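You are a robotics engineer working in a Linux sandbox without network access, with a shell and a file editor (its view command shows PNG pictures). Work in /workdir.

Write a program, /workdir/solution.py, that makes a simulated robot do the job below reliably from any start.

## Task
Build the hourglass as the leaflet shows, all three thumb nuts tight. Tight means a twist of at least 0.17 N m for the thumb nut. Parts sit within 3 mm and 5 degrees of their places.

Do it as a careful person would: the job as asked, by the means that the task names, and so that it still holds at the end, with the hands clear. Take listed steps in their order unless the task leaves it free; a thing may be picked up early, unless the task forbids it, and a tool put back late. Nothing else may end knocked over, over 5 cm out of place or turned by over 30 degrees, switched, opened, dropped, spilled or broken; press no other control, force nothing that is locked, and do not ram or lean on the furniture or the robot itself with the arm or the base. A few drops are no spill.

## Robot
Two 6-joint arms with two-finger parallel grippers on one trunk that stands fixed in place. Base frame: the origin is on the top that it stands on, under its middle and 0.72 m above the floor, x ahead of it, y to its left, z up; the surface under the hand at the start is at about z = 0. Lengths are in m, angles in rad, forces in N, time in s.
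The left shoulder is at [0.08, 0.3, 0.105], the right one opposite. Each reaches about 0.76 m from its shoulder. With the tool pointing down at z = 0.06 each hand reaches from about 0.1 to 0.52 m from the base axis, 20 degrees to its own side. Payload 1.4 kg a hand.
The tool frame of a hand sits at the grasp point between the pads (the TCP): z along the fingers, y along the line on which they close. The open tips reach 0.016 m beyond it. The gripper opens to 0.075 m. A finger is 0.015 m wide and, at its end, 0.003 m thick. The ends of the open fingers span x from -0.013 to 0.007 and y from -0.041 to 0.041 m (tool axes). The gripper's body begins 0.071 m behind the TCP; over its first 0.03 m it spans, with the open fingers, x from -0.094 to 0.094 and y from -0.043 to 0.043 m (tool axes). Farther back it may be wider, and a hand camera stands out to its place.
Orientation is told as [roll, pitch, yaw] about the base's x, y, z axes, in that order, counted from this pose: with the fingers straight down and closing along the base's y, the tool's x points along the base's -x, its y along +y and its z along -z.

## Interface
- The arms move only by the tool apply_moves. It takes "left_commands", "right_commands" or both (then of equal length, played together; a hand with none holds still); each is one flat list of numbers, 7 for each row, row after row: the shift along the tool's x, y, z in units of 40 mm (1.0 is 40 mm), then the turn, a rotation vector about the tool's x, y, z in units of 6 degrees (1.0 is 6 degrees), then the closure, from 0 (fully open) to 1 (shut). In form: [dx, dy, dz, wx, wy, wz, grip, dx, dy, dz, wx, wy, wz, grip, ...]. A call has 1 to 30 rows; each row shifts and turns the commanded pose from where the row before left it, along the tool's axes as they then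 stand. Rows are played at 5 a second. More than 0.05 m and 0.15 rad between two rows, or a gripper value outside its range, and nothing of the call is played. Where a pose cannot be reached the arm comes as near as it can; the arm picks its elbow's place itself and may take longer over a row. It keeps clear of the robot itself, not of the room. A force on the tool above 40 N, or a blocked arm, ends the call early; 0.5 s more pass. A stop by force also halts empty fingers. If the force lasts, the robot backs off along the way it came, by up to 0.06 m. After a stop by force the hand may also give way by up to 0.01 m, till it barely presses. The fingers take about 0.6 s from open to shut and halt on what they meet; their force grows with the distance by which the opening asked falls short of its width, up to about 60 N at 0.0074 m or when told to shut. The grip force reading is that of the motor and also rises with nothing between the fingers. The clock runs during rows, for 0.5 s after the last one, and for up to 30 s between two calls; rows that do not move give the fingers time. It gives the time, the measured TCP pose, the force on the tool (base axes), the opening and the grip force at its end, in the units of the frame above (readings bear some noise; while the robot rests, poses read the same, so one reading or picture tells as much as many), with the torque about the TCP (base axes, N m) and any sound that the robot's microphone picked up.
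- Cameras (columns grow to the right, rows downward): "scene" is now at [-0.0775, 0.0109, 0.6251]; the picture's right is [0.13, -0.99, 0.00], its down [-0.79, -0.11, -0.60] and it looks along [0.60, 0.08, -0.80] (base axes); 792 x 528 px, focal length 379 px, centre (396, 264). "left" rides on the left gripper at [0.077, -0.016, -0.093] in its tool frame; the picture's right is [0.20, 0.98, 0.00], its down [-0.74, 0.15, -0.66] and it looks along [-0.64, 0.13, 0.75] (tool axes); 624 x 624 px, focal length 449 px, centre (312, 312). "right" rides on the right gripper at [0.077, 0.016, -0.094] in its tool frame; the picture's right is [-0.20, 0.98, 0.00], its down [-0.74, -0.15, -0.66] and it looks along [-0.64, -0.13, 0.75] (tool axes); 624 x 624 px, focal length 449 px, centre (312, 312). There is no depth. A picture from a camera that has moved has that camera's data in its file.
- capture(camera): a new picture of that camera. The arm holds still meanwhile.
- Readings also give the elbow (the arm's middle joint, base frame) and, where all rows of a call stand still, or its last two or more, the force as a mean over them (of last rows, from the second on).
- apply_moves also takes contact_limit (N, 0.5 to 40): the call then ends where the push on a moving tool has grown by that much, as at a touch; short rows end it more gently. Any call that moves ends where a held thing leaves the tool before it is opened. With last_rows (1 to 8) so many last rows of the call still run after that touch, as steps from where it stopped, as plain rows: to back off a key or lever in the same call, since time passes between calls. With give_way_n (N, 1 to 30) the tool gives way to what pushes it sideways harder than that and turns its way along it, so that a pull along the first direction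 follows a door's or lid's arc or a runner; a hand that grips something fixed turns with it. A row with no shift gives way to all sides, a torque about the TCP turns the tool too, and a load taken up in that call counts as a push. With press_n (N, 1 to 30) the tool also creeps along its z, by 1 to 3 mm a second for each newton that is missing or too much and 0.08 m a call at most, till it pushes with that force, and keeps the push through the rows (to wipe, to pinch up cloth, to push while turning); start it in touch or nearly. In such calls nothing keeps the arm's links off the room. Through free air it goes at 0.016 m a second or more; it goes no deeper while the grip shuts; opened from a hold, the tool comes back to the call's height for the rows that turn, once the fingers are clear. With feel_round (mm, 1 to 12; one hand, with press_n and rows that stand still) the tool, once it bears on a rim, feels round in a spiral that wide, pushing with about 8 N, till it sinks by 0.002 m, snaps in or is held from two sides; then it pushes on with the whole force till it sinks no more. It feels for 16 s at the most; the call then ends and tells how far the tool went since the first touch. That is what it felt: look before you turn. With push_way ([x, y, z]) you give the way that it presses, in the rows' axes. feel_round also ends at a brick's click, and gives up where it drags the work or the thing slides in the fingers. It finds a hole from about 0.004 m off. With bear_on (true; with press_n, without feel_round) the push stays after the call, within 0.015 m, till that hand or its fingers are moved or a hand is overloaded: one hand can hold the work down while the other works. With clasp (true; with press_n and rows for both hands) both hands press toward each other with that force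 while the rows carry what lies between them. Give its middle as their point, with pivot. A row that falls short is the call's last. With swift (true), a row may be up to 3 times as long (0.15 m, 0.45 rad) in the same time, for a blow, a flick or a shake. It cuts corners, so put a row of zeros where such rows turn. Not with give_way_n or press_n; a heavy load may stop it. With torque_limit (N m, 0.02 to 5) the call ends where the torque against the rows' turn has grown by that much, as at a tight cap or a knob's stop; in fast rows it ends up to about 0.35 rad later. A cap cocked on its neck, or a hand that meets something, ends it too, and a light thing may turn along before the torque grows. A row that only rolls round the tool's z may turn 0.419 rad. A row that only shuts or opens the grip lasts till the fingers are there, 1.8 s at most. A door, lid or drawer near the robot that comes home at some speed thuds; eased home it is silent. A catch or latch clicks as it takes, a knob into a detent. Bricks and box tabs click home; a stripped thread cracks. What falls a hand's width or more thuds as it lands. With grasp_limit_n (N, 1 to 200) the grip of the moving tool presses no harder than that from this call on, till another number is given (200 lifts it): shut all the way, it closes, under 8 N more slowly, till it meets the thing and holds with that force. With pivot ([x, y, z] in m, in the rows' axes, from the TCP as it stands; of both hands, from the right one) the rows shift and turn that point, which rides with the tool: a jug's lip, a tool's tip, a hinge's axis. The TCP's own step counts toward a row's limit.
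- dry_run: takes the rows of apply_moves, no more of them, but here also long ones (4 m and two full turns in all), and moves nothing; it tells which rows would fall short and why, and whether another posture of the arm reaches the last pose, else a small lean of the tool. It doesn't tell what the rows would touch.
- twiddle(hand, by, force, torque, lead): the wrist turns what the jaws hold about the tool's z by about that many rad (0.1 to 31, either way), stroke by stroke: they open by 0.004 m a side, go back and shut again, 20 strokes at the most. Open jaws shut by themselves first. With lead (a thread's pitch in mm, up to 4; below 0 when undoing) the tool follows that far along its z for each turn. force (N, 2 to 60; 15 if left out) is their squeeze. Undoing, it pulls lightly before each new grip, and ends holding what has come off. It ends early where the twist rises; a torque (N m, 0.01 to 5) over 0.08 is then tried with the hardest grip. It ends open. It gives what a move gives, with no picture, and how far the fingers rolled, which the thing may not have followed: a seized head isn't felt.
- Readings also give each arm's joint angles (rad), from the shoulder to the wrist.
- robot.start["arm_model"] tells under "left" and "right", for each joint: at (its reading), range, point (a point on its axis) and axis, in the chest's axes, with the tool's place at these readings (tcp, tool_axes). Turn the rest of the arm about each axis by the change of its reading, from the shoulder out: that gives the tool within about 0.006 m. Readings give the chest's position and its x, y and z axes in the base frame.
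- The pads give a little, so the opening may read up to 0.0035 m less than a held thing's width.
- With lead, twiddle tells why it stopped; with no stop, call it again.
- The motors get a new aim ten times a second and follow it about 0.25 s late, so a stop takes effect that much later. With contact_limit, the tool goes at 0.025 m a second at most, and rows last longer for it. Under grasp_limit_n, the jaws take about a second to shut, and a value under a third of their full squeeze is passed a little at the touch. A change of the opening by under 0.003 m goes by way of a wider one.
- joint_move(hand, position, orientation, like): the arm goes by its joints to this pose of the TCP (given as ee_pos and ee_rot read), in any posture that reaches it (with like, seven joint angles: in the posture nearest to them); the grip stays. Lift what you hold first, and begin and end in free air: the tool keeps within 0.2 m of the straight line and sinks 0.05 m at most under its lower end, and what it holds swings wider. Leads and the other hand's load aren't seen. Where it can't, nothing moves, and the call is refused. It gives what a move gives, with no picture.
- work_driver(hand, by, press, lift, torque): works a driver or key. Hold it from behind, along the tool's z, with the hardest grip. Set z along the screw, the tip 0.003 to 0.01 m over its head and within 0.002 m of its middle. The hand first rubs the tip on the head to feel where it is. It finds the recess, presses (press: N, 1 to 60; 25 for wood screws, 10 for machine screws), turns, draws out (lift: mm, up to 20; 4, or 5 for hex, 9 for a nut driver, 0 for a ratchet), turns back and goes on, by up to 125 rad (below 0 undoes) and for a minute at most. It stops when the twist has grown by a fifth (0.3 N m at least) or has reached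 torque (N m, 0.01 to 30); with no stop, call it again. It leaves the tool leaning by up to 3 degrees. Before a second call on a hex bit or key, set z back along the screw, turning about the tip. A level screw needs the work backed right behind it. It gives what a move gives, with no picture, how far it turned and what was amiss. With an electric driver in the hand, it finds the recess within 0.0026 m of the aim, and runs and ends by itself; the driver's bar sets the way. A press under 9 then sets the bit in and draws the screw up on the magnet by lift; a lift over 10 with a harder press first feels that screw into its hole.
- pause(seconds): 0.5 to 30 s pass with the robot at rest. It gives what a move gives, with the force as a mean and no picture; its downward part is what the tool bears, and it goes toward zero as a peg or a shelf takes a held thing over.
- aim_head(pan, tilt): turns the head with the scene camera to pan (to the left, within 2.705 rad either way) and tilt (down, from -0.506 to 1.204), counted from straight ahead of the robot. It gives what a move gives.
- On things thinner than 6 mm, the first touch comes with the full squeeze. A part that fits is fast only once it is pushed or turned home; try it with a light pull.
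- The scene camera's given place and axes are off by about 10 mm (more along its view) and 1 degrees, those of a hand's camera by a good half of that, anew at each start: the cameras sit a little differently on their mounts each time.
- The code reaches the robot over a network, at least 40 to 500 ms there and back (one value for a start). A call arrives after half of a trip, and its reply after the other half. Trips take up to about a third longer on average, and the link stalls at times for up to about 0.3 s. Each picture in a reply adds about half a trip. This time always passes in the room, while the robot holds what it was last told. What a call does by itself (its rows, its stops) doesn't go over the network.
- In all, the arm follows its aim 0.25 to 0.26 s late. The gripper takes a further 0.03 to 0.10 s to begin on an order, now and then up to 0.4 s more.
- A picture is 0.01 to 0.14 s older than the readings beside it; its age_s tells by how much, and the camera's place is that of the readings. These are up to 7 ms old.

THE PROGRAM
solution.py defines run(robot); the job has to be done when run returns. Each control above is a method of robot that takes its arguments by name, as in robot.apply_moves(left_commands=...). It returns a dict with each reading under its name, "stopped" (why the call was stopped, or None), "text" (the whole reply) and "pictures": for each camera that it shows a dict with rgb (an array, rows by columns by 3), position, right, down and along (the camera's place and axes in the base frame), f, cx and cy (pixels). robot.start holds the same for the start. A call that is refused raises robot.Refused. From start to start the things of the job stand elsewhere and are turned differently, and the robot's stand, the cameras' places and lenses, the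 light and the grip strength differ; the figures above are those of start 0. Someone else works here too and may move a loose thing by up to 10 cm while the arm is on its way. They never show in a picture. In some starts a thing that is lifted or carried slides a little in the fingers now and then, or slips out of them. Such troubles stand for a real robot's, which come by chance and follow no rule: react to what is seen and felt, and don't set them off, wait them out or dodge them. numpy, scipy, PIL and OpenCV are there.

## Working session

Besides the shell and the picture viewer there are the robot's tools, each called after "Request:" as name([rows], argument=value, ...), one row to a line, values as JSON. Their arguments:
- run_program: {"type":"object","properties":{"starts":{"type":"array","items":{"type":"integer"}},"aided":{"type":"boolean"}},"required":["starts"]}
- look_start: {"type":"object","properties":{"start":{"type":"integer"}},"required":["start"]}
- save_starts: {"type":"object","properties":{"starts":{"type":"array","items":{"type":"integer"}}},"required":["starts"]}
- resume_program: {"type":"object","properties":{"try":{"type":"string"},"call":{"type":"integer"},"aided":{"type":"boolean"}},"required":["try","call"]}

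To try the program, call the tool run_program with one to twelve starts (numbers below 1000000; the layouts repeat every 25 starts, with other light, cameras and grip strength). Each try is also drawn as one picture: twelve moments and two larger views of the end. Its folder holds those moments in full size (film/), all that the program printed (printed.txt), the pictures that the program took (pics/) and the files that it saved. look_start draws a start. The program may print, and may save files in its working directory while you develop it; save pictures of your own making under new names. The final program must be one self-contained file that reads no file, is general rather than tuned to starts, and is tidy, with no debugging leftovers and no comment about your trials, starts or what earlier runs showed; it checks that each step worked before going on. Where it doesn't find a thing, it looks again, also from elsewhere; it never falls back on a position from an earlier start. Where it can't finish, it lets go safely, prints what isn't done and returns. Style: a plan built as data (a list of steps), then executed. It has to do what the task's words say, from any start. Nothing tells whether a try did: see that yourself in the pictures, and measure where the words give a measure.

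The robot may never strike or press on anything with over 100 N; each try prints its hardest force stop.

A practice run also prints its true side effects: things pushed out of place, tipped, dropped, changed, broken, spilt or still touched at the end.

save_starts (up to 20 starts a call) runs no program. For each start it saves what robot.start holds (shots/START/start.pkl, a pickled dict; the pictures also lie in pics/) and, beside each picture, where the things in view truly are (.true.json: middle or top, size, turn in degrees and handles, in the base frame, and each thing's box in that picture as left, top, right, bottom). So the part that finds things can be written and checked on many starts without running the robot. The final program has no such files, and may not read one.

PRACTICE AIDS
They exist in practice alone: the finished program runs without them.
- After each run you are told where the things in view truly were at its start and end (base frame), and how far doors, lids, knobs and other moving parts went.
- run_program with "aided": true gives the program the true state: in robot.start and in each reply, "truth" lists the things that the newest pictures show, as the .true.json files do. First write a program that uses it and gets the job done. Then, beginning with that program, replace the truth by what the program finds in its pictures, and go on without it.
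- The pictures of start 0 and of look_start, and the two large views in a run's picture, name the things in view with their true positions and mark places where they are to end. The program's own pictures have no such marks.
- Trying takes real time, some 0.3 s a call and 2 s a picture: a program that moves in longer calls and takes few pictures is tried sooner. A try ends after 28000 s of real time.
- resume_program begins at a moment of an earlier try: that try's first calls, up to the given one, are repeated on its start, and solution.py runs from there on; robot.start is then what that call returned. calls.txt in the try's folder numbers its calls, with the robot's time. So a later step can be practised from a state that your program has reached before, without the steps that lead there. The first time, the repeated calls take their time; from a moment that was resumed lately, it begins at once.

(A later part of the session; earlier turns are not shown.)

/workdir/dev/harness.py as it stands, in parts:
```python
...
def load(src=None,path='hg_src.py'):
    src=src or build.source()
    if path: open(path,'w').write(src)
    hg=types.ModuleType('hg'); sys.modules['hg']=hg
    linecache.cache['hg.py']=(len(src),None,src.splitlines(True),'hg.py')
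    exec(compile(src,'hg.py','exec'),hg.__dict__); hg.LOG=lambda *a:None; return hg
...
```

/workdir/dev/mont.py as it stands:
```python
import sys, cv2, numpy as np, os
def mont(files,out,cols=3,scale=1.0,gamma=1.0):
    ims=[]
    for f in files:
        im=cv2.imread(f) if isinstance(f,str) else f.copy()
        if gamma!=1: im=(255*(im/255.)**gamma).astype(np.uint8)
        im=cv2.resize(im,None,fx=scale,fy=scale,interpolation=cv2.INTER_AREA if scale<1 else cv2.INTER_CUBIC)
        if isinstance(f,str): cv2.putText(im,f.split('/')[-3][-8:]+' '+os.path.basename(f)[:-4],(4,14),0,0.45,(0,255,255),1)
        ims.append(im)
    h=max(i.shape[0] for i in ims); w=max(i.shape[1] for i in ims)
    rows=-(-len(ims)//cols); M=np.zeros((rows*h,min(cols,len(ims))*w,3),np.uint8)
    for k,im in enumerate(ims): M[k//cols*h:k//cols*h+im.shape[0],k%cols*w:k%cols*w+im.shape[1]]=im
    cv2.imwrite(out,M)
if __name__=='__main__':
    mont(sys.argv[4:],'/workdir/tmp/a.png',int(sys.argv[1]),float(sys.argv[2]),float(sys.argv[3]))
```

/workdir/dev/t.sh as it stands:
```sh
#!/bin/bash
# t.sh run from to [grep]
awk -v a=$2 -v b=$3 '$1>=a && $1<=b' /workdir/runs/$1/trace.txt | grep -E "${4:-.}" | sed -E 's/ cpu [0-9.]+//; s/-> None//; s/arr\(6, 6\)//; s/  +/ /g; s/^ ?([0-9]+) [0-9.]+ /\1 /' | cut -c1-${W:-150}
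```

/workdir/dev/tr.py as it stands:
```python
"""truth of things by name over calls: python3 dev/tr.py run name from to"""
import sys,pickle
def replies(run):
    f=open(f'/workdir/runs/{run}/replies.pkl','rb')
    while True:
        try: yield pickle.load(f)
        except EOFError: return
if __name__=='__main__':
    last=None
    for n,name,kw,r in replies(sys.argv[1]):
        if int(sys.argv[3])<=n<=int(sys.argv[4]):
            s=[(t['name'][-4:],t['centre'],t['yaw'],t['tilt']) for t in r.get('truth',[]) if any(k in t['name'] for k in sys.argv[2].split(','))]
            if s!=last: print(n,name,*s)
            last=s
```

```bash
cd /workdir; grep -n "=== step 8" runs/022_start78/trace.txt | head -2; W=170 dev/t.sh 022_start78 395 500 | head -130
```

```text
412: 397  688.7 === step 8 put a column on rod 1
556: 561  936.6 === step 8 put a column on rod 1
396 travel [-0.709 0.442 1.171 1.396 -0.361 -1.907] None calls 2
397 look left foot(10,-11,-0) boar(12,-17,0) bulb(10,-11,1) coll(9,-10,-0) coll(9,-13,0) nut(12,-7,0) ring(10,-11,1)
397 === step 8 put a column on rod 1
397 pick_up column
397 choose_pick World [column,column,column] column False -> <3.4 left [514. 211. 67.] tilt 45> calls 0
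397 take left column Grip <1.7 >
398 open_to 0.038 calls 1
400 travel [-0.114 0.206 1.602 0.589 0.286 0.297] 0.038 calls 3
401 look left leaf(7,-16,0) boar(12,-17,0) colu(13,-15,0) colu(15,-17,0) colu(12,-14,0)
403 glide P[509.3 214. 75.9] 0.022 calls 2
404 settle P[509.3 214. 74.4] [0.509 0.214 0.074] -> True calls 1
405 look left boar(12,-17,0) colu(13,-15,0) colu(15,-17,-0) colu(12,-14,0)
407 glide P[509.1 214. 58. ] 0.007 calls 2
407 settle P[509.1 214. 56.5] [0.509 0.214 0.056] -> True calls 0
408 look left colu(12,-14,0)
409 settle P[509.1 214. 56.5] [0.509 0.214 0.057] -> True calls 1
410 shut 48 calls 1 gap 15.0
412 glide P[509.2 213.7 97.5] 0.011 calls 2
413 look left boar(13,-17,-0) colu(13,-15,0) colu(15,-17,-0) colu(12,-14,2)
413 bring left column
415 travel [-0.096 0.17 1.246 1.326 0.703 0.998] calls 2
416 look left foot(10,-11,-0) leaf(7,-16,0) bulb(10,-11,1) colu(12,-11,1 t2/1) ring(10,-11,1)
418 glide arr(2, 4, 4) 0.011 calls 2
418 enter left column 4.189
418 line_up left column 4.189 [0. 0.]
419 look left foot(10,-11,-0) bulb(10,-11,1) ring(10,-11,1) colu(12,-12,1 t1/2)
419 line 3.218 [-2.5 -2. 0.1 -0.2 -0.2 -0.1]
423 settle P[411.9 188. 236.4] [0.414 0.181 0.188] -> True calls 4
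424 look left foot(10,-11,-0) bulb(10,-11,1) ring(10,-11,1) colu(12,-13,2 t2/2)
424 line 2.404 [ 0.7 -2.2 -0. -0.4 -0.4 -0. ]
428 settle P[411.7 188.1 236.1] [0.414 0.181 0.188] -> True calls 4
429 look left foot(10,-11,-0) bulb(10,-11,1) ring(10,-11,1) colu(12,-13,1 t3/2)
429 line 1.648 [-0.1 -1.5 -0.2 -0.5 -0.4 0. ]
430 settle P[411.7 188.1 235.9] [0.414 0.181 0.188] -> True calls 1
431 look left foot(10,-11,-0) bulb(10,-11,1) ring(10,-11,1) colu(13,-13,2 t2/2)
431 line 0.7985 [ 0.2 -0.1 -0.5 -0.5 -0.4 0. ]
432 dip [0. 0.] 0.006 -0.002123 [ 0.001 0.036 0.007 -0.005 0.003 0.002]
434 restart calls 1
434 line_up left column 4.189 [0.001 0. ]
435 look left foot(10,-11,-0) bulb(10,-11,1) ring(10,-11,1) colu(12,-13,2 t3/2)
435 line 3.155 [ 1.3 -2.7 -0.5 -0.5 -0.4 0.1]
440 settle P[412.1 187.2 235.9] [0.415 0.18 0.188] -> True calls 5
441 look left foot(10,-11,-0) bulb(10,-11,1) ring(10,-11,1) colu(12,-13,2 t2/3)
441 line 1.227 [ 0.1 1.1 -0.3 -0.3 -0.3 0.1]
442 dip [0.001 0. ] 0.006 -0.002451 [ 0.003 0.038 0.007 -0.005 0.002 0.001]
443 line_up left column 4.189 [-0.001 0. ]
444 look left foot(10,-11,-0) bulb(10,-11,1) ring(9,-11,1) colu(12,-14,2 t2/3)
444 line 7.418 [-3. 6.5 -1.8 -0.5 -0.3 0.1]
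448 settle P[411.3 188.9 235.6] [0.414 0.182 0.188] -> True calls 4
449 look left foot(10,-11,-0) bulb(10,-11,1) ring(9,-11,1) colu(12,-12,2 t3/3)
449 line 1.215 [ 0.2 0.9 -0.1 -0.5 -0.6 0. ]
450 dip [-0.001 0. ] 0.006 -0.002436 [ 0.003 0.035 0.009 -0.007 -0.002 -0.001]
451 line_up left column 4.189 [0.002 0. ]
452 look left foot(10,-11,-0) bulb(10,-11,1) ring(9,-11,1) colu(12,-12,2 t3/3)
452 line 4.859 [ 3.1 -3.7 -0. -0.3 -0.6 0. ]
455 settle P[412.7 186. 235.7] [0.415 0.179 0.188] -> True calls 3
456 look left foot(10,-11,-0) bulb(10,-11,1) ring(9,-11,1) colu(12,-13,2 t3/3)
456 line 3.525 [ 2. -2.7 -0.5 -0.6 -0.6 0.2]
458 glide P[412.5 186.2 237.4] 0.007 calls 2
461 settle P[412.5 186.2 235.4] [0.415 0.179 0.188] -> True calls 3
462 look left foot(10,-11,-0) bulb(10,-11,1) ring(10,-11,1) colu(12,-12,3 t1/6)
462 line 1.265 [-1.2 0.3 0.2 0.1 -0.1 -0. ]
463 dip [0.002 0. ] 0.006 -0.00302 [ 0.003 0.038 0.005 -0.003 -0.001 -0.001]
464 line_up left column 4.189 [-0.002 0. ]
465 look left foot(10,-11,-0) ring(9,-11,1) colu(13,-13,1 t1/7)
465 line 13.99 [-7.3 11.9 -0.2 0.2 -0.2 -0. ]
472 settle P[410.7 189.5 235.2] [0.413 0.183 0.188] -> False calls 7
473 look left foot(10,-11,-0) bulb(10,-11,1) ring(9,-11,1) colu(12,-13,3 t3/6)
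473 line 3.412 [ 1. -3.1 0.7 0. -0.7 -0.3]
476 settle P[410.8 189.2 235.1] [0.413 0.183 0.188] -> True calls 3
477 look left foot(10,-11,-0) bulb(10,-11,1) ring(9,-11,1) colu(12,-13,2 t3/6)
477 line 1.011 [ 0.7 -0.2 0.3 0. -0.6 -0.2]
478 dip [-0.002 0. ] 0.006 -0.003265 [ 0.001 0.041 0.006 -0.005 -0.001 0.004]
480 restart calls 1
480 line_up left column 4.189 [0.001 0.001]
481 look left foot(10,-11,-0) bulb(10,-11,1) ring(9,-11,1) colu(12,-13,2 t2/6)
481 line 7.272 [ 5.8 -4.2 -0.7 0.1 -0.6 -0.2]
482 settle P[412.9 187.7 234.8] [0.415 0.181 0.188] -> True calls 1
483 look left foot(10,-11,-0) bulb(10,-11,1) ring(9,-11,1) colu(12,-13,2 t1/7)
483 line 0.9627 [-0.2 0.8 0.3 0.1 -0.3 -0. ]
484 dip [0.001 0.001] 0.006 -0.003534 [ 0.002 0.04 0.006 -0.005 -0.002 -0.001]
485 line_up left column 4.189 [ 0.001 -0.001]
486 look left foot(10,-11,-0) bulb(10,-11,1) ring(9,-11,1) colu(12,-13,3 t1/7)
486 line 5.844 [-5.8 0.3 0.2 0.3 -0.2 -0. ]
490 settle P[411.3 186.5 234.9] [0.414 0.18 0.188] -> True calls 4
491 look left foot(10,-11,-0) bulb(10,-11,1) ring(10,-11,1) colu(12,-12,3 t3/7)
491 line 0.7889 [-0.1 0.2 -0.3 0.5 -0.5 -0.2]
492 dip [ 0.001 -0.001] 0.006 -0.003662 [-0.002 0.038 0.006 -0.005 -0.012 0.002]
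493 line_up left column 4.189 [-0.001 0.001]
494 look left foot(10,-11,-0) bulb(10,-11,1) ring(10,-11,1) colu(12,-13,2 t3/8)
494 line 6.929 [ 1.5 6.7 0.4 0.5 -0.7 -0.2]
495 glide P[412.2 189. 237. ] 0.007 calls 1
499 settle P[412.2 189. 235. ] [0.415 0.182 0.188] -> True calls 4
500 look left foot(10,-11,-0) bulb(10,-11,1) ring(10,-11,1) colu(12,-12,2 t1/7)
500 line 1.262 [ 1. 0.7 0.3 0.2 -0.1 0. ]
```

```bash
cd /workdir; cat dev/zoom.py; cat dev/st.py; python3 - <<'E'
import pickle
f=open('runs/022_start78/replies.pkl','rb')
while True:
    n,name,kw,r=pickle.load(f)
    if n==431: print([t for t in r['truth'] if 'col' in t['name'] or 'foot' in t['name']][:3]); break
E
```

```text
"""python3 dev/zoom.py run:n:shapeName ... -> tmp/a.png (raw and overlay crops about the held or named thing)"""
import sys; sys.path.insert(0,'/workdir/dev')
from st import *; from hg import *
from mont import mont
def crop(run,n,name,S=420):
    w=state(run,n,True); raw=cv2.imread(f'/workdir/runs/{run}/st/{n:04d}.png')
    ts=[t for t in w.found() if name in t.shape.name]; t=min(ts,key=lambda t:norm(t.middle-w.arms['left' if w.eye=='scene' else w.eye].pose[:3,3]))
    P=w.picture.project(w.matcher(t.shape,t).outline(t.pose_in(w.camera))[0]); c=(P.min(0)+P.max(0))/2; h=max(np.ptp(P,axis=0))*.6+6; s=S/2/h
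    M=np.array([[s,0,S/2-s*c[0]],[0,s,S/2-s*c[1]]]); im=cv2.warpAffine(raw,M,(S,S),flags=cv2.INTER_CUBIC); im=(255*(im/255.)**.7).astype(np.uint8); ov=im.copy()
    for q in P@M[:,:2].T+M[:,2]: cv2.circle(ov,tuple(int(x*8) for x in q),10,(0,255,0) if w.sees(t) else (0,0,255),-1,cv2.LINE_AA,3)
    return im,ov
if __name__=='__main__':
    L=[crop(a.split(':')[0],int(a.split(':')[1]),a.split(':')[2]) for a in sys.argv[1:]]
    mont([l[0] for l in L]+[l[1] for l in L],'/workdir/tmp/a.png',len(L))
import sys, glob; sys.path.insert(0,'/workdir/dev')
import harness, numpy as np, cv2
from tr import replies
hg=harness.load(path=None)
def state(run,n,take=False):
    """world before look n, with its picture taken in but nothing observed"""
    w,eye,shot,things=harness.undump(hg,f'/workdir/runs/{run}/st/{n:04d}.pkl'); shot['rgb']=cv2.imread(f'/workdir/runs/{run}/st/{n:04d}.png')[:,:,::-1].copy()
    if take: w.take_in(eye,shot,things)
    else:
        o=w.observe; w.observe=lambda *a:None; w.take_in(eye,shot,things); del w.observe
    return w
def truth(run,n):
    T=[]
    for k,name,kw,r in replies(run):
        if k>n: break
        T=r.get('truth',T)
    return T
[{'name': 'marble foot', 'centre': [0.396, 0.142, 0.092], 'size': [0.134, 0.134, 0.184], 'yaw': -129.0, 'tilt': 0, 'foot_top_z': [0.0, 0.184]}, {'name': 'brass collar', 'centre': [0.436, 0.11, 0.031], 'size': [0.021, 0.021, 0.025], 'yaw': -95.0, 'tilt': 0, 'foot_top_z': [0.018, 0.043]}, {'name': 'walnut column', 'centre': [0.59, 0.307, 0.067], 'size': [0.017, 0.017, 0.118], 'yaw': -137.0, 'tilt': 0, 'foot_top_z': [0.008, 0.126]}]
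```

```bash
cd /workdir; cat src/40_vision.py src/50_estimate.py
```

```text
# ------------------------------------------------------------------ vision
# In this section poses and twists are in the camera's frame.

TILE = 0.08
SURE = 0.78   # a share of the outline on edges that leaves no doubt
SCATTER = np.random.default_rng(0).standard_normal((2400, 6)).clip(-2.8, 2.8)
SCATTER[0] = 0
OPPONENTS = np.float32([[1, 0, -1], [-0.5, 1, -0.5], [1 / 3, 1 / 3, 1 / 3]])
EDGE_CHANNELS = np.float32([[0.7], [1.5], [1.0]]) * OPPONENTS


def blur(image, sigma):
    return cv2.GaussianBlur(image, (0, 0), sigma)


class Picture:
    """A picture, with maps of where it has edges and where it has a tint."""

    def __init__(self, shot):
        self.rgb = blur(shot["rgb"].astype(np.float32), 0.7)
        self.size = np.array(self.rgb.shape[1::-1])
        self.focal = shot["f"]
        self.centre = np.array([shot["cx"], shot["cy"]]) - 0.5
        self.tone = cv2.transform(np.log(self.rgb + 8), OPPONENTS)
        self.table_tone = np.zeros(3)
        self.maps = {}

    def project(self, points):
        return self.centre + self.focal * points[..., :2] / np.maximum(points[..., 2:], 0.01)

    def shows(self, points, border=4):
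        pixels = self.project(points)
        inside = (pixels > border) & (pixels < self.size - 1 - border)
        return inside.all(-1) & (points[..., 2] > 0.03)

    def grain(self, level):
        """Edge directions, as doubled angles so that a jumble averages to nothing."""
        if ("grain", level) not in self.maps:
            if level == 1:
                channels = cv2.transform(np.log(self.rgb + 25), EDGE_CHANNELS)
                dx, dy = (cv2.Sobel(channels, -1, i, 1 - i, scale=1 / 8) for i in (1, 0))
                xx, yy, xy = (cv2.transform(a * b, np.ones((1, 3)))
                              for a, b in ((dx, dx), (dy, dy), (dx, dy)))
                field = np.dstack([xx - yy, 2 * xy]) / (xx + yy + 0.022 ** 2)[..., None]
                field = blur(field, 0.7)
            else:
                field = blur(self.grain(1), 0.8 * level) * np.float32(0.55 + 0.4 * level)
            self.maps["grain", level] = field
        return self.maps["grain", level]

    def tint(self, name):
        if name not in self.maps:
            mean, spread = TINTS[name]
            off = (self.tone - np.float32(self.table_tone + mean)) / np.float32(spread)
            self.maps[name] = np.exp(-0.5 * cv2.transform(off * off, np.ones((1, 3))))
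        return self.maps[name]

    def lookup(self, image, x, y, z):
        """A map's values where these points appear."""
        scale, centre = np.float32(self.focal) / np.maximum(z, 0.01), np.float32(self.centre)
        return cv2.remap(image, x * scale + centre[0], y * scale + centre[1], cv2.INTER_NEAREST)

    def nearest_edges(self, pixels, normals, reach):
        """How far along each normal the best edge lies, and how strong it is."""
        steps = np.arange(-reach - 1.5, reach + 1.51, 0.5)
        spots = (pixels[:, None] + steps[:, None] * normals[:, None]).astype(np.float32)
        colours = cv2.remap(self.rgb, spots[..., 0], spots[..., 1], cv2.INTER_LINEAR,
                            borderMode=cv2.BORDER_REPLICATE) @ EDGE_CHANNELS.T
        slope = norm(colours[:, 3:] - colours[:, :-3]) / 1.5
        before, peak, after = slope[:, :-2], slope[:, 1:-1], slope[:, 2:]
        where = steps[2:-3] + 0.25
        strength = np.minimum(peak / (colours[:, 2:-3, 2] + 25) / 0.08, 1)
        strength = strength * ((peak > before) & (peak >= after) & (strength > 0.15))
        best = (np.arange(len(pixels)),
                (strength * np.exp(-0.8 * (where / reach) ** 2)).argmax(1))
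        bend = np.minimum(before[best] - 2 * peak[best] + after[best], -1e-6)
        between = np.clip(0.25 * (before[best] - after[best]) / bend, -0.25, 0.25)
        return where[best[1]] + between, strength[best]


@dataclass
class Sighting:
    """A shape fitted to a picture."""
    pose: np.ndarray
    shown: float = 0.0        # share of the outline that the camera could see
    support: float = 0.0      # share of that which lies on edges
    tint: float = 0.0         # how well the colour fits
    points: int = 0           # how many points of the outline were fitted
    information: np.ndarray = None
    pull: np.ndarray = None

    def convincing(self, shape, strictly=False):
        least_tint = -1 if shape in (FOOT, TOP, BULB) else 0.1
        support = self.support + 0.2 * self.tint * (shape is PLANT)
        if strictly:
            return self.shown > 0.45 and self.tint > least_tint and support > 0.55
        enough = self.shown > 0.25 or self.points >= 14 and support > SURE
        return enough and self.tint > least_tint and support > 0.5

    def plausible(self):
        """Whether it will do as a glimpse of something that is expected right there."""
        return self.points >= 25 and self.support > 0.55

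    def softened(self, sigmas):
        """Its pose, information and pull, allowing for errors that the picture can't show."""
        soften = np.linalg.inv(np.eye(6) + self.information * sigmas ** 2)
        return self.pose, soften @ self.information, soften @ self.pull

    def surprise(self, pose, covariance):
        """The squared number of deviations by which it differs from the expected pose."""
        values, vectors = np.linalg.eigh(self.information)
        root = (vectors * np.sqrt(np.maximum(values, 0))).T
        misfit = root @ twist_to(self.pose, pose)
        return misfit @ np.linalg.solve(np.eye(6) + root @ covariance @ root.T, misfit)


class Silhouette:
    """The outline of several things as it is seen from one place; it serves as a shape."""

    tint, spacing = "brass", 4 * MM

    def __init__(self, outlines, pose):
        points, across, border = map(np.concatenate, zip(*outlines))
        self.lines = carry(inverse(pose), points), across @ pose[:3, :3], border

    def outline(self, _):
        return self.lines

    def patches(self, _):
        return np.zeros((0, 3))


class Matcher:
    """Fits one shape to one picture, leaving out what the screens hide."""

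    def __init__(self, picture, shape, screens=()):
        self.picture, self.shape, self.screens = picture, shape, screens

    def visible(self, points):
        shown = self.picture.shows(points)
        if not shown.any():
            return shown
        rays = unit(points)
        middle = unit(rays[shown].mean(0))
        cone = np.arccos(min(1, (rays[shown] @ middle).min()))
        for solid, into, centre, margin in self.screens:
            width = np.arcsin(min(1, (solid.radius + margin) / norm(centre)))
            if width > 1.5 or np.arccos(min(1, unit(centre) @ middle)) < cone + width:
                ends = carry(into, points - (2.5 * MM + 1.5 * margin) * rays)
                shown &= ~solid.crosses(into[:3, 3], ends, margin)
        return shown

    def outline(self, pose):
        """The visible outline: points, normals across it, border marks, visible share."""
        points, across, border = self.shape.outline(inverse(pose)[:3, 3])
        points, across = carry(pose, points), across @ pose[:3, :3].T
        shown = self.visible(points)
        return points[shown], across[shown], border[shown], shown.sum() / max(len(shown), 1)

    def sensitivity(self, pose, points, across):
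        """Pixels that each outline point moves along its normal for a twist."""
        scale = self.picture.focal / (points[:, 2] * norm(across[:, :2]))
        return scale[:, None] * np.c_[across, cross(points - pose[:3, 3], across)]

    def agreement(self, pose, moves, level):
        """For each move of the shape, how well the edges and how well the colours agree."""
        points, across, border, _ = self.outline(pose)
        if len(points) < 6:
            return np.zeros((2, len(moves)))
        rows = np.float32(moves[:, :3]).transpose(1, 0, 2).reshape(-1, 4)

        def read(image, spots):
            moved = rows @ np.float32([*spots.T, np.ones(len(spots))])
            return self.picture.lookup(image, *moved.reshape(3, len(moves), -1))

        some = slice(None, None, 1 + len(points) // 70)
        doubled = 2 * heading(across[some])
        directions = np.float32([np.cos(doubled), np.sin(doubled)]).T.ravel()
        grain = read(self.picture.grain(level), points[some]).reshape(len(moves), -1)
        edges = grain @ directions / len(doubled)

        patches = carry(pose, self.shape.patches(inverse(pose)[:3, 3]))
        patches = patches[self.visible(patches)]
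        if len(patches) < 3 or not border.any():
            return edges, np.zeros(len(moves))
        tint = self.picture.tint(self.shape.tint)
        halo = (points + across * 4 * points[:, 2:] / self.picture.focal)[border]
        return edges, (read(tint, patches).mean(1)
                       - 0.5 * read(tint, halo[::1 + len(halo) // 20]).mean(1))

    def search(self, pose, covariance):
        """A few twists, of those that the covariance allows, that agree best; coarse to fine."""
        points, across, _, _ = self.outline(pose)
        values, vectors = np.linalg.eigh(covariance)
        root = vectors * np.sqrt(np.maximum(values, 0))
        _, spread, axes = np.linalg.svd(self.sensitivity(pose, points, across) @ root,
                                        full_matrices=False)
        spread, root = spread / np.sqrt(len(points)) + 1e-9, root @ axes.T
        if spread[0] < 0.7:
            return np.zeros((1, 6))
        level = next((n for n in (1, 2, 4) if np.maximum(1, 3 * spread / n).prod() < 2400), 8)
        count = int(np.clip(4 * np.maximum(1, 3 * spread / level).prod(), 200, 2400))
        tries = 1.2 * SCATTER[:count] * (spread > 0.4)
        for level in (n for n in (8, 4, 2, 1, 1) if n <= level):
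            edges, tint = self.agreement(pose, nudge(pose, tries @ root.T) @ inverse(pose), level)
            order = np.argsort(0.008 * dot(tries, tries) - edges - 0.5 * tint)
            kept = tries[order[:1]]
            for other in tries[order[1:60]]:
                if len(kept) < 8 and norm((kept - other) * spread).min() > level:
                    kept = np.vstack([kept, other])
            jitter = SCATTER[:600 // len(kept)] * np.minimum(0.7, 0.6 * level / spread)
            tries = (kept[:, None] + jitter * (spread > 0.4)).reshape(-1, 6)
        return kept[:4] @ root.T

    def fit(self, pose, covariance):
        """Finds the shape near the pose."""
        best = Sighting(pose)
        for twist in self.search(pose, covariance) if len(self.outline(pose)[0]) >= 8 else ():
            best = max(best, self.refine(pose, covariance, twist), key=lambda s: s.support)
            if best.support > SURE:
                break
        return best

    def refine(self, pose, covariance, twist):
        """Draws the outline onto the nearest edges."""
        swell, reach = 0.0, 4.0
        for _ in range(14):
            fitted = nudge(pose, twist)
            points, across, border, shown = self.outline(fitted)
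            if len(points) < 8:
                return Sighting(pose)
            normals = unit(across[:, :2])
            pixels = self.picture.project(points) + swell * border[:, None] * normals
            offsets, strength = self.picture.nearest_edges(pixels, normals, reach)
            spacing = self.shape.spacing * self.picture.focal / points[:, 2]
            weights = (strength * np.minimum(1, spacing / 4) / 0.6 ** 2
                       / (1 + (offsets / (0.4 * reach)) ** 2) ** 2)
            weights *= min(1, 130 / (weights.sum() + 1e-9))
            # Blur makes outlines look a little fatter or thinner: one more unknown.
            rows = np.c_[self.sensitivity(fitted, points, across), border]
            normal, pull = rows.T @ (weights[:, None] * rows), rows.T @ (weights * offsets)
            stiffness, swelling = normal[6, 6] + 0.25 ** -2, pull[6] - swell * 0.25 ** -2
            information = normal[:6, :6] - np.outer(normal[6, :6], normal[6, :6]) / stiffness
            pull = pull[:6] - normal[6, :6] * swelling / stiffness
            step = np.linalg.solve(np.eye(6) + covariance @ information, covariance @ pull - twist)
            twist, swell = twist + step, swell + (swelling - normal[6, :6] @ step) / stiffness
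            if abs(rows[:, :6] @ step).max() < 0.15 * reach:
                if reach < 2:
                    break
                reach -= 1.25
        edges, tint = self.agreement(fitted, np.eye(4)[None], 1)
        close = np.minimum(1, 2.5 * strength) * (abs(offsets) < 0.9)
        return Sighting(fitted, shown, (close.mean() + edges[0]) / 2, tint[0], len(points),
                        information, pull)

    def scan(self, table, rests, tiles, size, level):
        """Slides resting poses over tiles of the table; gives (score, pose, rest), best first."""
        found = []
        tint = self.picture.tint(self.shape.tint)
        reach = size / 2 + self.shape.radius
        block = np.array(list(itertools.product((-reach, reach), (-reach, reach), (0, 0.05))))
        for tile in tiles:
            corners = carry(table, block + [*tile, 0])
            pixels = self.picture.project(corners).clip(0, self.picture.size).astype(int)
            (left, top), (right, bottom) = pixels.min(0), pixels.max(0)
            if size >= TILE and (tint[top:bottom, left:right] > 0.4).sum() < 12:
                continue
            count = int(size * self.picture.focal / max(corners[:, 2].mean(), 0.2) / level) + 2
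            grid = np.array(list(itertools.product(np.linspace(-size, size, count) / 2, repeat=2)))
            moves = shift(*table[:3, :2] @ grid.T)
            for rest in rests:
                pose = table @ shift(*tile) @ rest.pose
                scores = sum(self.agreement(pose, moves, level))
                for _ in range(2):
                    best = scores.argmax()
                    found.append((scores[best], moves[best] @ pose, rest))
                    scores[norm(grid - grid[best]) < 0.02] = -1
        return sorted(found, key=lambda entry: -entry[0])
# ---------------------------------------------------------------- estimate

class Estimate:
    """The joint covariance of small errors in all that is estimated."""

    def __init__(self):
        self.covariance = np.zeros((0, 0))
        self.members = []

    def enrol(self, member, sigmas):
        slot = slice(len(self.covariance), len(self.covariance) + len(sigmas))
        self.covariance = np.pad(self.covariance, (0, len(sigmas)))
        self.members.append(member)
        self.loosen(slot, sigmas)
        return slot

    def loosen(self, slot, sigmas, keep=1.0):
        """Adds doubt (deviations, or a matrix of them) after scaling what there was by keep."""
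        root = np.diag(sigmas) if np.ndim(sigmas) == 1 else sigmas
        keep = np.broadcast_to(keep, len(root))
        self.covariance[slot] *= keep[:, None]
        self.covariance[:, slot] *= keep
        self.covariance[slot, slot] += root @ root.T

    def replace(self, slot, rows):
        """Some errors become a linear function of all the present ones."""
        self.covariance[slot] = rows @ self.covariance
        self.covariance[:, slot] = self.covariance @ rows.T

    def fuse(self, misfit, information, pull=0.0):
        """Takes in a measurement; misfit() gives its Jacobian and residual."""
        total = np.zeros(len(self.covariance))
        for _ in range(3):
            rows, residual = misfit()
            linked = self.covariance @ rows.T
            gain = linked @ np.linalg.inv(np.eye(len(rows)) + information @ rows @ linked)
            step = gain @ (information @ (residual + rows @ total) + pull) - total
            total += step
            for member in self.members:
                member.correct(step[member.slot])
            if abs(step).max() < 0.004:
                break
        self.covariance -= gain @ information @ linked.T
        self.covariance = (self.covariance + self.covariance.T) / 2


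class Scalar:
    """One uncertain number."""

    def __init__(self, estimate, sigma):
        self.value, self.sigma = 0.0, sigma
        self.estimate, self.slot = estimate, estimate.enrol(self, [sigma])

    def correct(self, step):
        self.value += step[0]

    def drift(self, keep):
        self.value *= keep
        self.estimate.loosen(self.slot, [self.sigma * np.sqrt(1 - keep ** 2)], keep)


class Posed:
    """Anything with a pose in the base frame."""

    def pose_in(self, other):
        return inverse(other.pose) @ self.pose


class Anchor(Posed):
    """A frame whose pose is taken as exact."""

    def __init__(self, estimate):
        self.estimate, self.pose = estimate, np.eye(4)

    def jacobian(self):
        return np.zeros((6, len(self.estimate.covariance)))


class Frame(Posed):
    """A frame with an uncertain pose on its parent."""

    def __init__(self, parent, local, sigmas):
        self.estimate, self.parent, self.local = parent.estimate, parent, local
        self.slot = self.estimate.enrol(self, sigmas)

    @property
    def pose(self):
        return self.parent.pose @ self.local

    def correct(self, step):
        if self.local is not None:
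            self.local = nudge(self.local, step)

    def jacobian(self):
        """Its motion, as a twist about the base's origin, for each error."""
        rows = self.parent.jacobian()
        rows[:, self.slot] += twist_about(-self.pose[:3, 3]) @ twist_axes(self.parent.pose)
        return rows

    def jacobian_in(self, other):
        """Its motion about its own origin as another frame sees it."""
        return (twist_axes(other.pose).T @ twist_about(self.pose[:3, 3])
                @ (self.jacobian() - other.jacobian()))

    def covariance_in(self, other):
        rows = self.jacobian_in(other)
        return rows @ self.estimate.covariance @ rows.T

    def attach(self, parent):
        """From now on it moves with this parent."""
        self.estimate.replace(self.slot, self.jacobian_in(parent))
        self.parent, self.local = parent, self.pose_in(parent)

    def put(self, parent, local, sigmas):
        """Starts afresh from this pose."""
        self.parent, self.local = parent, local
        self.estimate.loosen(self.slot, sigmas, keep=0.0)

    def loosen(self, sigmas):
        self.estimate.loosen(self.slot, sigmas)

    def measure(self, other, pose, information, pull=0.0):
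        """Takes in that it has this pose in the other frame."""
        self.estimate.fuse(lambda: (self.jacobian_in(other), twist_to(pose, self.pose_in(other))),
                           information, pull)


def doubt(across=0.0, up=0.0, tilt=0.0, spin=0.0):
    """Standard deviations of a twist, from mm and degrees."""
    return np.array([across * MM, across * MM, up * MM, tilt * DEG, tilt * DEG, spin * DEG])


class Thing(Frame):
    """A part or a piece of the surroundings; its local pose is None until it is found."""

    def __init__(self, base, shape):
        super().__init__(base, None, np.zeros(6))
        self.shape = shape
        # How much larger than its model it looks, as a share.
        self.oversize = Scalar(self.estimate, 0.16 * MM / max(shape.radius, shape.height / 4))
        self.misses = 0       # pictures in a row that should have shown it and did not
        self.missed_at = None   # where it stood before it was lost from sight
        self.taken_from = None
        self.sightings = 0
        self.seen_at = -1     # the number of the last picture that showed it
        self.seen_near = False
        self.fitted = False   # whether it is in its place in the hourglass

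    @property
    def found(self):
        return self.local is not None and (not isinstance(self.parent, Thing) or self.parent.found)

    @property
    def pose(self):
        if self.local is None:
            raise Trouble(f"the {self.shape.name} has been lost from sight")
        return self.parent.pose @ self.local

    @property
    def middle(self):
        return (self.pose @ shift(z=self.shape.height / 2))[:3, 3]

    def looks(self, camera):
        """The pose at which its model would look like it, and that pose's Jacobian."""
        pose, rows = self.pose_in(camera), self.jacobian_in(camera)
        ray = (pose @ shift(z=self.shape.height / 2))[:3, 3]
        pose[:3, 3] -= self.oversize.value * ray
        rows[:3, self.oversize.slot] -= ray[:, None]
        return pose, rows

    def measure_looks(self, camera, seen, information, pull):
        def misfit():
            pose, rows = self.looks(camera)
            return rows, twist_to(seen, pose)

        self.oversize.drift(0.98)
        self.estimate.fuse(misfit, information, pull)

    def turn_over(self):
        """Calls the other end of a symmetrical part its underside."""
        self.local = self.local @ shift(z=self.shape.height) @ POINT_DOWN
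        self.loosen(doubt(2, 1, 1))

    def leeway(self):
        """How it may stir unseen, as a matrix of deviations in its parent's axes."""
        if isinstance(self.parent, Arm):
            in_the_pads = np.array([1.5 * MM, 0.3 * MM, 1.5 * MM, 0.7 * DEG, 2 * DEG, 0.7 * DEG])
            return twist_about(self.local[:3, 3] - PAD) * in_the_pads
        if isinstance(self.parent, Thing):
            return np.diag(doubt(0.7, 1.0, 0.7, 0.5))
        return np.diag(doubt(1.5, 0.02, 0.02, 1.0))
```

```bash
cd /workdir; cat src/70_world.py | sed -n 1,215p
```

```text
# ------------------------------------------------------------------- world

INVENTORY = [FOOT, TOP, LEAFLET, BOARD, PLANT, BULB] + 3 * [COLUMN, COLLAR, NUT] + 2 * [CORK]
SCENERY = (LEAFLET, BOARD, PLANT)
SCENERY_MARGIN = 8 * MM
WALL_BEHIND_LEAFLET = 0.21


def model_doubt(shape):
    """How far the best fit of a shape's model may lie from the truth."""
    return doubt(4, 4, 1.5, 1.5) if shape in SCENERY else doubt(0.15, 0.3, 0.2, 0.1)


def spread_of(shape):
    """How far from the foot a thing of this shape is looked for."""
    return 0.6 if shape.radius < 0.05 else 0.9


@dataclass
class Rest:
    """A way in which a shape can rest on the table, and how exactly it does."""
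    pose: np.ndarray
    sigmas: np.ndarray


def upright_rests(shape):
    if shape in (BULB, COLUMN):
        return [Rest(shift(z=BOARD_HEIGHT * (shape is COLUMN)), doubt(0, 5, 0.2))]
    period, count = {FOOT: (120, 20), TOP: (120, 15), LEAFLET: (180, 40),
                     BOARD: (180, 18)}.get(shape, (0, 1))
    return [Rest(turn(Z, i * period * DEG / count), doubt(0, 0.1, 0.05, period / count))
            for i in range(count)]


def fallen_rests(shape):
    """Lying on its side; the bulb may also lean, and a nut may lie on its dome."""
    if shape not in (BULB, COLUMN, COLLAR, NUT):
        return []
    pivot = 0.03 if shape is BULB else shape.height / 2
    yaws = np.arange(0, 360 if shape in (BULB, NUT) else 180, 12 if shape.height > 0.1 else 20)
    tilts = {BULB: [(90, 2), (50, 12)]}.get(shape, [(90, 2)])
    rests = [Rest(shift(z=shape.radius) @ turn(Z, yaw * DEG) @ turn(Y, tilt * DEG) @ shift(z=-pivot),
                  doubt(0, 2 + spread / 4, spread, 8))
             for yaw in yaws for tilt, spread in tilts]
    if shape is NUT:
        rests.append(Rest(shift(z=shape.height) @ POINT_DOWN, doubt(0, 1, 10)))
    return rests


class World:
    """The robot, the things about it, and what its cameras tell of them."""

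    scenery_margin = SCENERY_MARGIN

    def __init__(self, robot):
        self.robot = robot
        self.estimate = Estimate()
        self.base, self.head = Anchor(self.estimate), Anchor(self.estimate)
        self.arms = {side: Arm(self.estimate, side, robot.start) for side in ("left", "right")}
        self.cameras = {side: arm.camera for side, arm in self.arms.items()}
        self.cameras["scene"] = Frame(self.head, np.eye(4), doubt(7, 14, 0.7, 0.7))
        self.things = [Thing(self.base, shape) for shape in INVENTORY]
        self.foot, self.top, self.leaflet, self.board, self.plant, self.bulb = self.things[:6]
        self.bench = []     # where parts were found
        self.table_tones = {}
        self.pictures = 0
        self.eye = self.picture = None

    def all_of(self, shape):
        return [thing for thing in self.things if thing.shape is shape]

    def found(self):
        return [thing for thing in self.things if thing.found]

    def loose(self, shape):
        return [thing for thing in self.all_of(shape) if thing.found and not thing.fitted]

    def assembly(self):
        return [self.foot] + [thing for thing in self.things if thing.fitted and thing.found]

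    def sees(self, thing):
        return thing.seen_at == self.pictures

    def sees_assembly(self):
        return any(self.sees(thing) for thing in self.assembly())

    def padding(self, thing):
        """Room to leave about a thing for what is not known of it."""
        return self.scenery_margin if thing.shape in SCENERY else 0.0 if thing.seen_near else 4 * MM

    @contextlib.contextmanager
    def keeping_from_scenery(self, margin):
        self.scenery_margin = margin
        try:
            yield
        finally:
            self.scenery_margin = SCENERY_MARGIN

    def wall(self):
        """The plane of the wall behind the leaflet, as a normal and an offset."""
        if not self.leaflet.found:
            return np.array([0, 0, 0, 1.0])
        front = self.leaflet.pose
        return np.r_[front[:3, 1], WALL_BEHIND_LEAFLET - front[:3, 1] @ front[:3, 3]]

    def look(self, eye, things=None):
        """Takes a picture and refines these things, or all that it shows."""
        self.take_in(eye, self.robot.capture(camera=eye)["pictures"][eye], things)

    def take_in(self, eye, shot, things=None):
        self.eye, self.picture = eye, Picture(shot)
        self.pictures += 1
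        if eye == "scene":
            self.head.pose = camera_pose(shot["position"], [shot["right"], shot["down"], shot["along"]])
        else:
            self.find_fingertips(self.arms[eye])
        self.learn_table_tone()
        unsure = [thing for thing in things or self.found() if not self.observe(thing, True)]
        if self.bulb.fitted and self.foot in unsure and not any(
                self.sees(thing) and thing.shape in (COLLAR, COLUMN) for thing in self.assembly()):
            self.follow_assembly()
        for thing in unsure:
            self.observe(thing)

    def find_fingertips(self, arm):
        """Learns from the open fingers in the picture how the camera sits on the hand."""
        if arm.knows_tips or arm.gap < FULL_GAP - MM:
            return
        sighting = Matcher(self.picture, OPEN_FINGERS).fit(arm.tips.pose_in(self.camera),
                                                           arm.tips.covariance_in(self.camera))
        if sighting.support > 0.75:
            arm.tips.measure(self.camera, *sighting.softened(doubt(0.1, 0.2, 1.5, 1.5)))
            arm.knows_tips = True

    @property
    def camera(self):
        return self.cameras[self.eye]

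    def learn_table_tone(self):
        spots = np.array(list(itertools.product(np.arange(0.1, 0.55, 0.02),
                                                np.arange(-0.55, 0.55, 0.02), [0])))
        spots = carry(inverse(self.camera.pose), spots)
        spots = spots[self.matcher(None).visible(spots)]
        tones = self.table_tones.setdefault(self.eye, [])
        if len(spots) > 60:
            x, y = self.picture.project(spots).astype(int).T
            tone = self.picture.tone[y, x]
            tone = tone[(tone[:, 2] > 4.2) & (tone[:, 0] > -0.3)]
            if len(tone) > 30:
                tones.append(np.median(tone[tone[:, 0] <= np.median(tone[:, 0]) + 0.02], axis=0))
        self.picture.table_tone = np.median(tones or [[-0.1, -0.03, 4.8]], axis=0)

    def matcher(self, shape, but=None):
        """A matcher for the last picture that knows what stands in the way."""
        screens = [(solid, thing.pose, 0.3 * MM) for thing in self.found() if thing is not but
                   for solid in thing.shape.solids]
        for side, arm in self.arms.items():
            own = side == self.eye
            screens += [(solid, arm.frames[link] @ local, 0.5 * MM if own else 10 * MM)
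                        for name, link, local, solid in arm.body(arm.gap)
                        if not own or name in ("tip", "finger", "palm")]
        camera = self.camera.pose
        intos = [inverse(pose) @ camera for _, pose, _ in screens]
        return Matcher(self.picture, shape,
                       [(solid, into, (solid.centre - into[:3, 3]) @ into[:3, :3], margin)
                        for (solid, _, margin), into in zip(screens, intos)])

    def observe(self, thing, only_if_sure=False):
        """Fits the thing to the last picture; gives whether it was there, or None if hidden."""
        ends = carry(thing.pose_in(self.camera), np.outer([0, 0.5, 1], [0, 0, thing.shape.height]))
        if not self.picture.shows(ends, -100).any():
            return None
        if self.eye != "scene" and not thing.seen_near and only_if_sure:
            thing.loosen(thing.leeway())
        pose, rows = thing.looks(self.camera)
        covariance = (rows @ self.estimate.covariance @ rows.T
                      + np.diag(model_doubt(thing.shape) ** 2))
        stir = twist_axes(thing.parent.pose_in(self.camera)) @ thing.leeway()
        matcher = self.matcher(thing.shape, thing)
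        stirred = self.foot if thing.fitted and not self.sees_assembly() else thing
        for scale in (1,) if stirred.fitted else (1, 5):
            sighting = matcher.fit(pose, covariance + scale ** 2 * stir @ stir.T)
            surprise = sighting.surprise(pose, covariance) if sighting.points else np.inf
            convincing = sighting.convincing(thing.shape, strictly=scale > 1)
            if only_if_sure and not (convincing and sighting.support > SURE and surprise < 25):
                return None
            if convincing or thing.shape is FOOT and sighting.plausible() and surprise < 25:
                if surprise > 40:
                    stirred.loosen(3 * scale * stirred.leeway())
                self.accept(thing, sighting)
                return True
            if sighting.shown < 0.6:
                return None
        thing.misses += 1
        return False

    def follow_assembly(self):
        """Finds the foot by the outline of all that is on it, in case it has been shifted."""
        foot, camera, was = self.foot, self.camera, self.foot.local

        def fit(sigmas):
            outlines = [self.matcher(thing.shape, thing).outline(thing.pose_in(camera))[:3]
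                        for thing in self.assembly()]
            pose, stir = foot.pose_in(camera), twist_axes(inverse(camera.pose)) * sigmas
            return Matcher(self.picture, Silhouette(outlines, pose)).fit(
                pose, foot.covariance_in(camera) + stir @ stir.T)

        unmoved = fit(doubt(1, 0, 0, 1))
        if unmoved.points < 50 or unmoved.support > 0.65:
            return
        for sigmas in (doubt(8, 0, 0, 8), doubt(15, 0, 0, 15), doubt(45, 0, 0, 25))[:2 + foot.misses]:
            foot.local = camera.pose @ fit(sigmas).pose
            moved, foot.local = fit(doubt(3, 0, 0, 5)), was
            if moved.points >= 50 and moved.support > max(unmoved.support + 0.15, 0.62):
                foot.loosen(2 * sigmas)
```

```bash
cd /workdir; python3 dev/mont.py 2>&1 | head -3; python3 - <<'E'
import sys; sys.path.insert(0,'/workdir/dev')
import cv2, numpy as np
ims=[cv2.imread(f'/workdir/runs/022_start78/{p}') for p in ('st/0431.png','ov/0431.jpg')]
ims=[cv2.resize(i,(800,800),interpolation=cv2.INTER_CUBIC) for i in ims]
cv2.imwrite('/workdir/tmp/a.png',np.hstack(ims))
E
```

```text
Traceback (most recent call last):
  File "/workdir/dev/mont.py", line 15, in <module>
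    mont(sys.argv[4:],'/workdir/tmp/a.png',int(sys.argv[1]),float(sys.argv[2]),float(sys.argv[3]))
```

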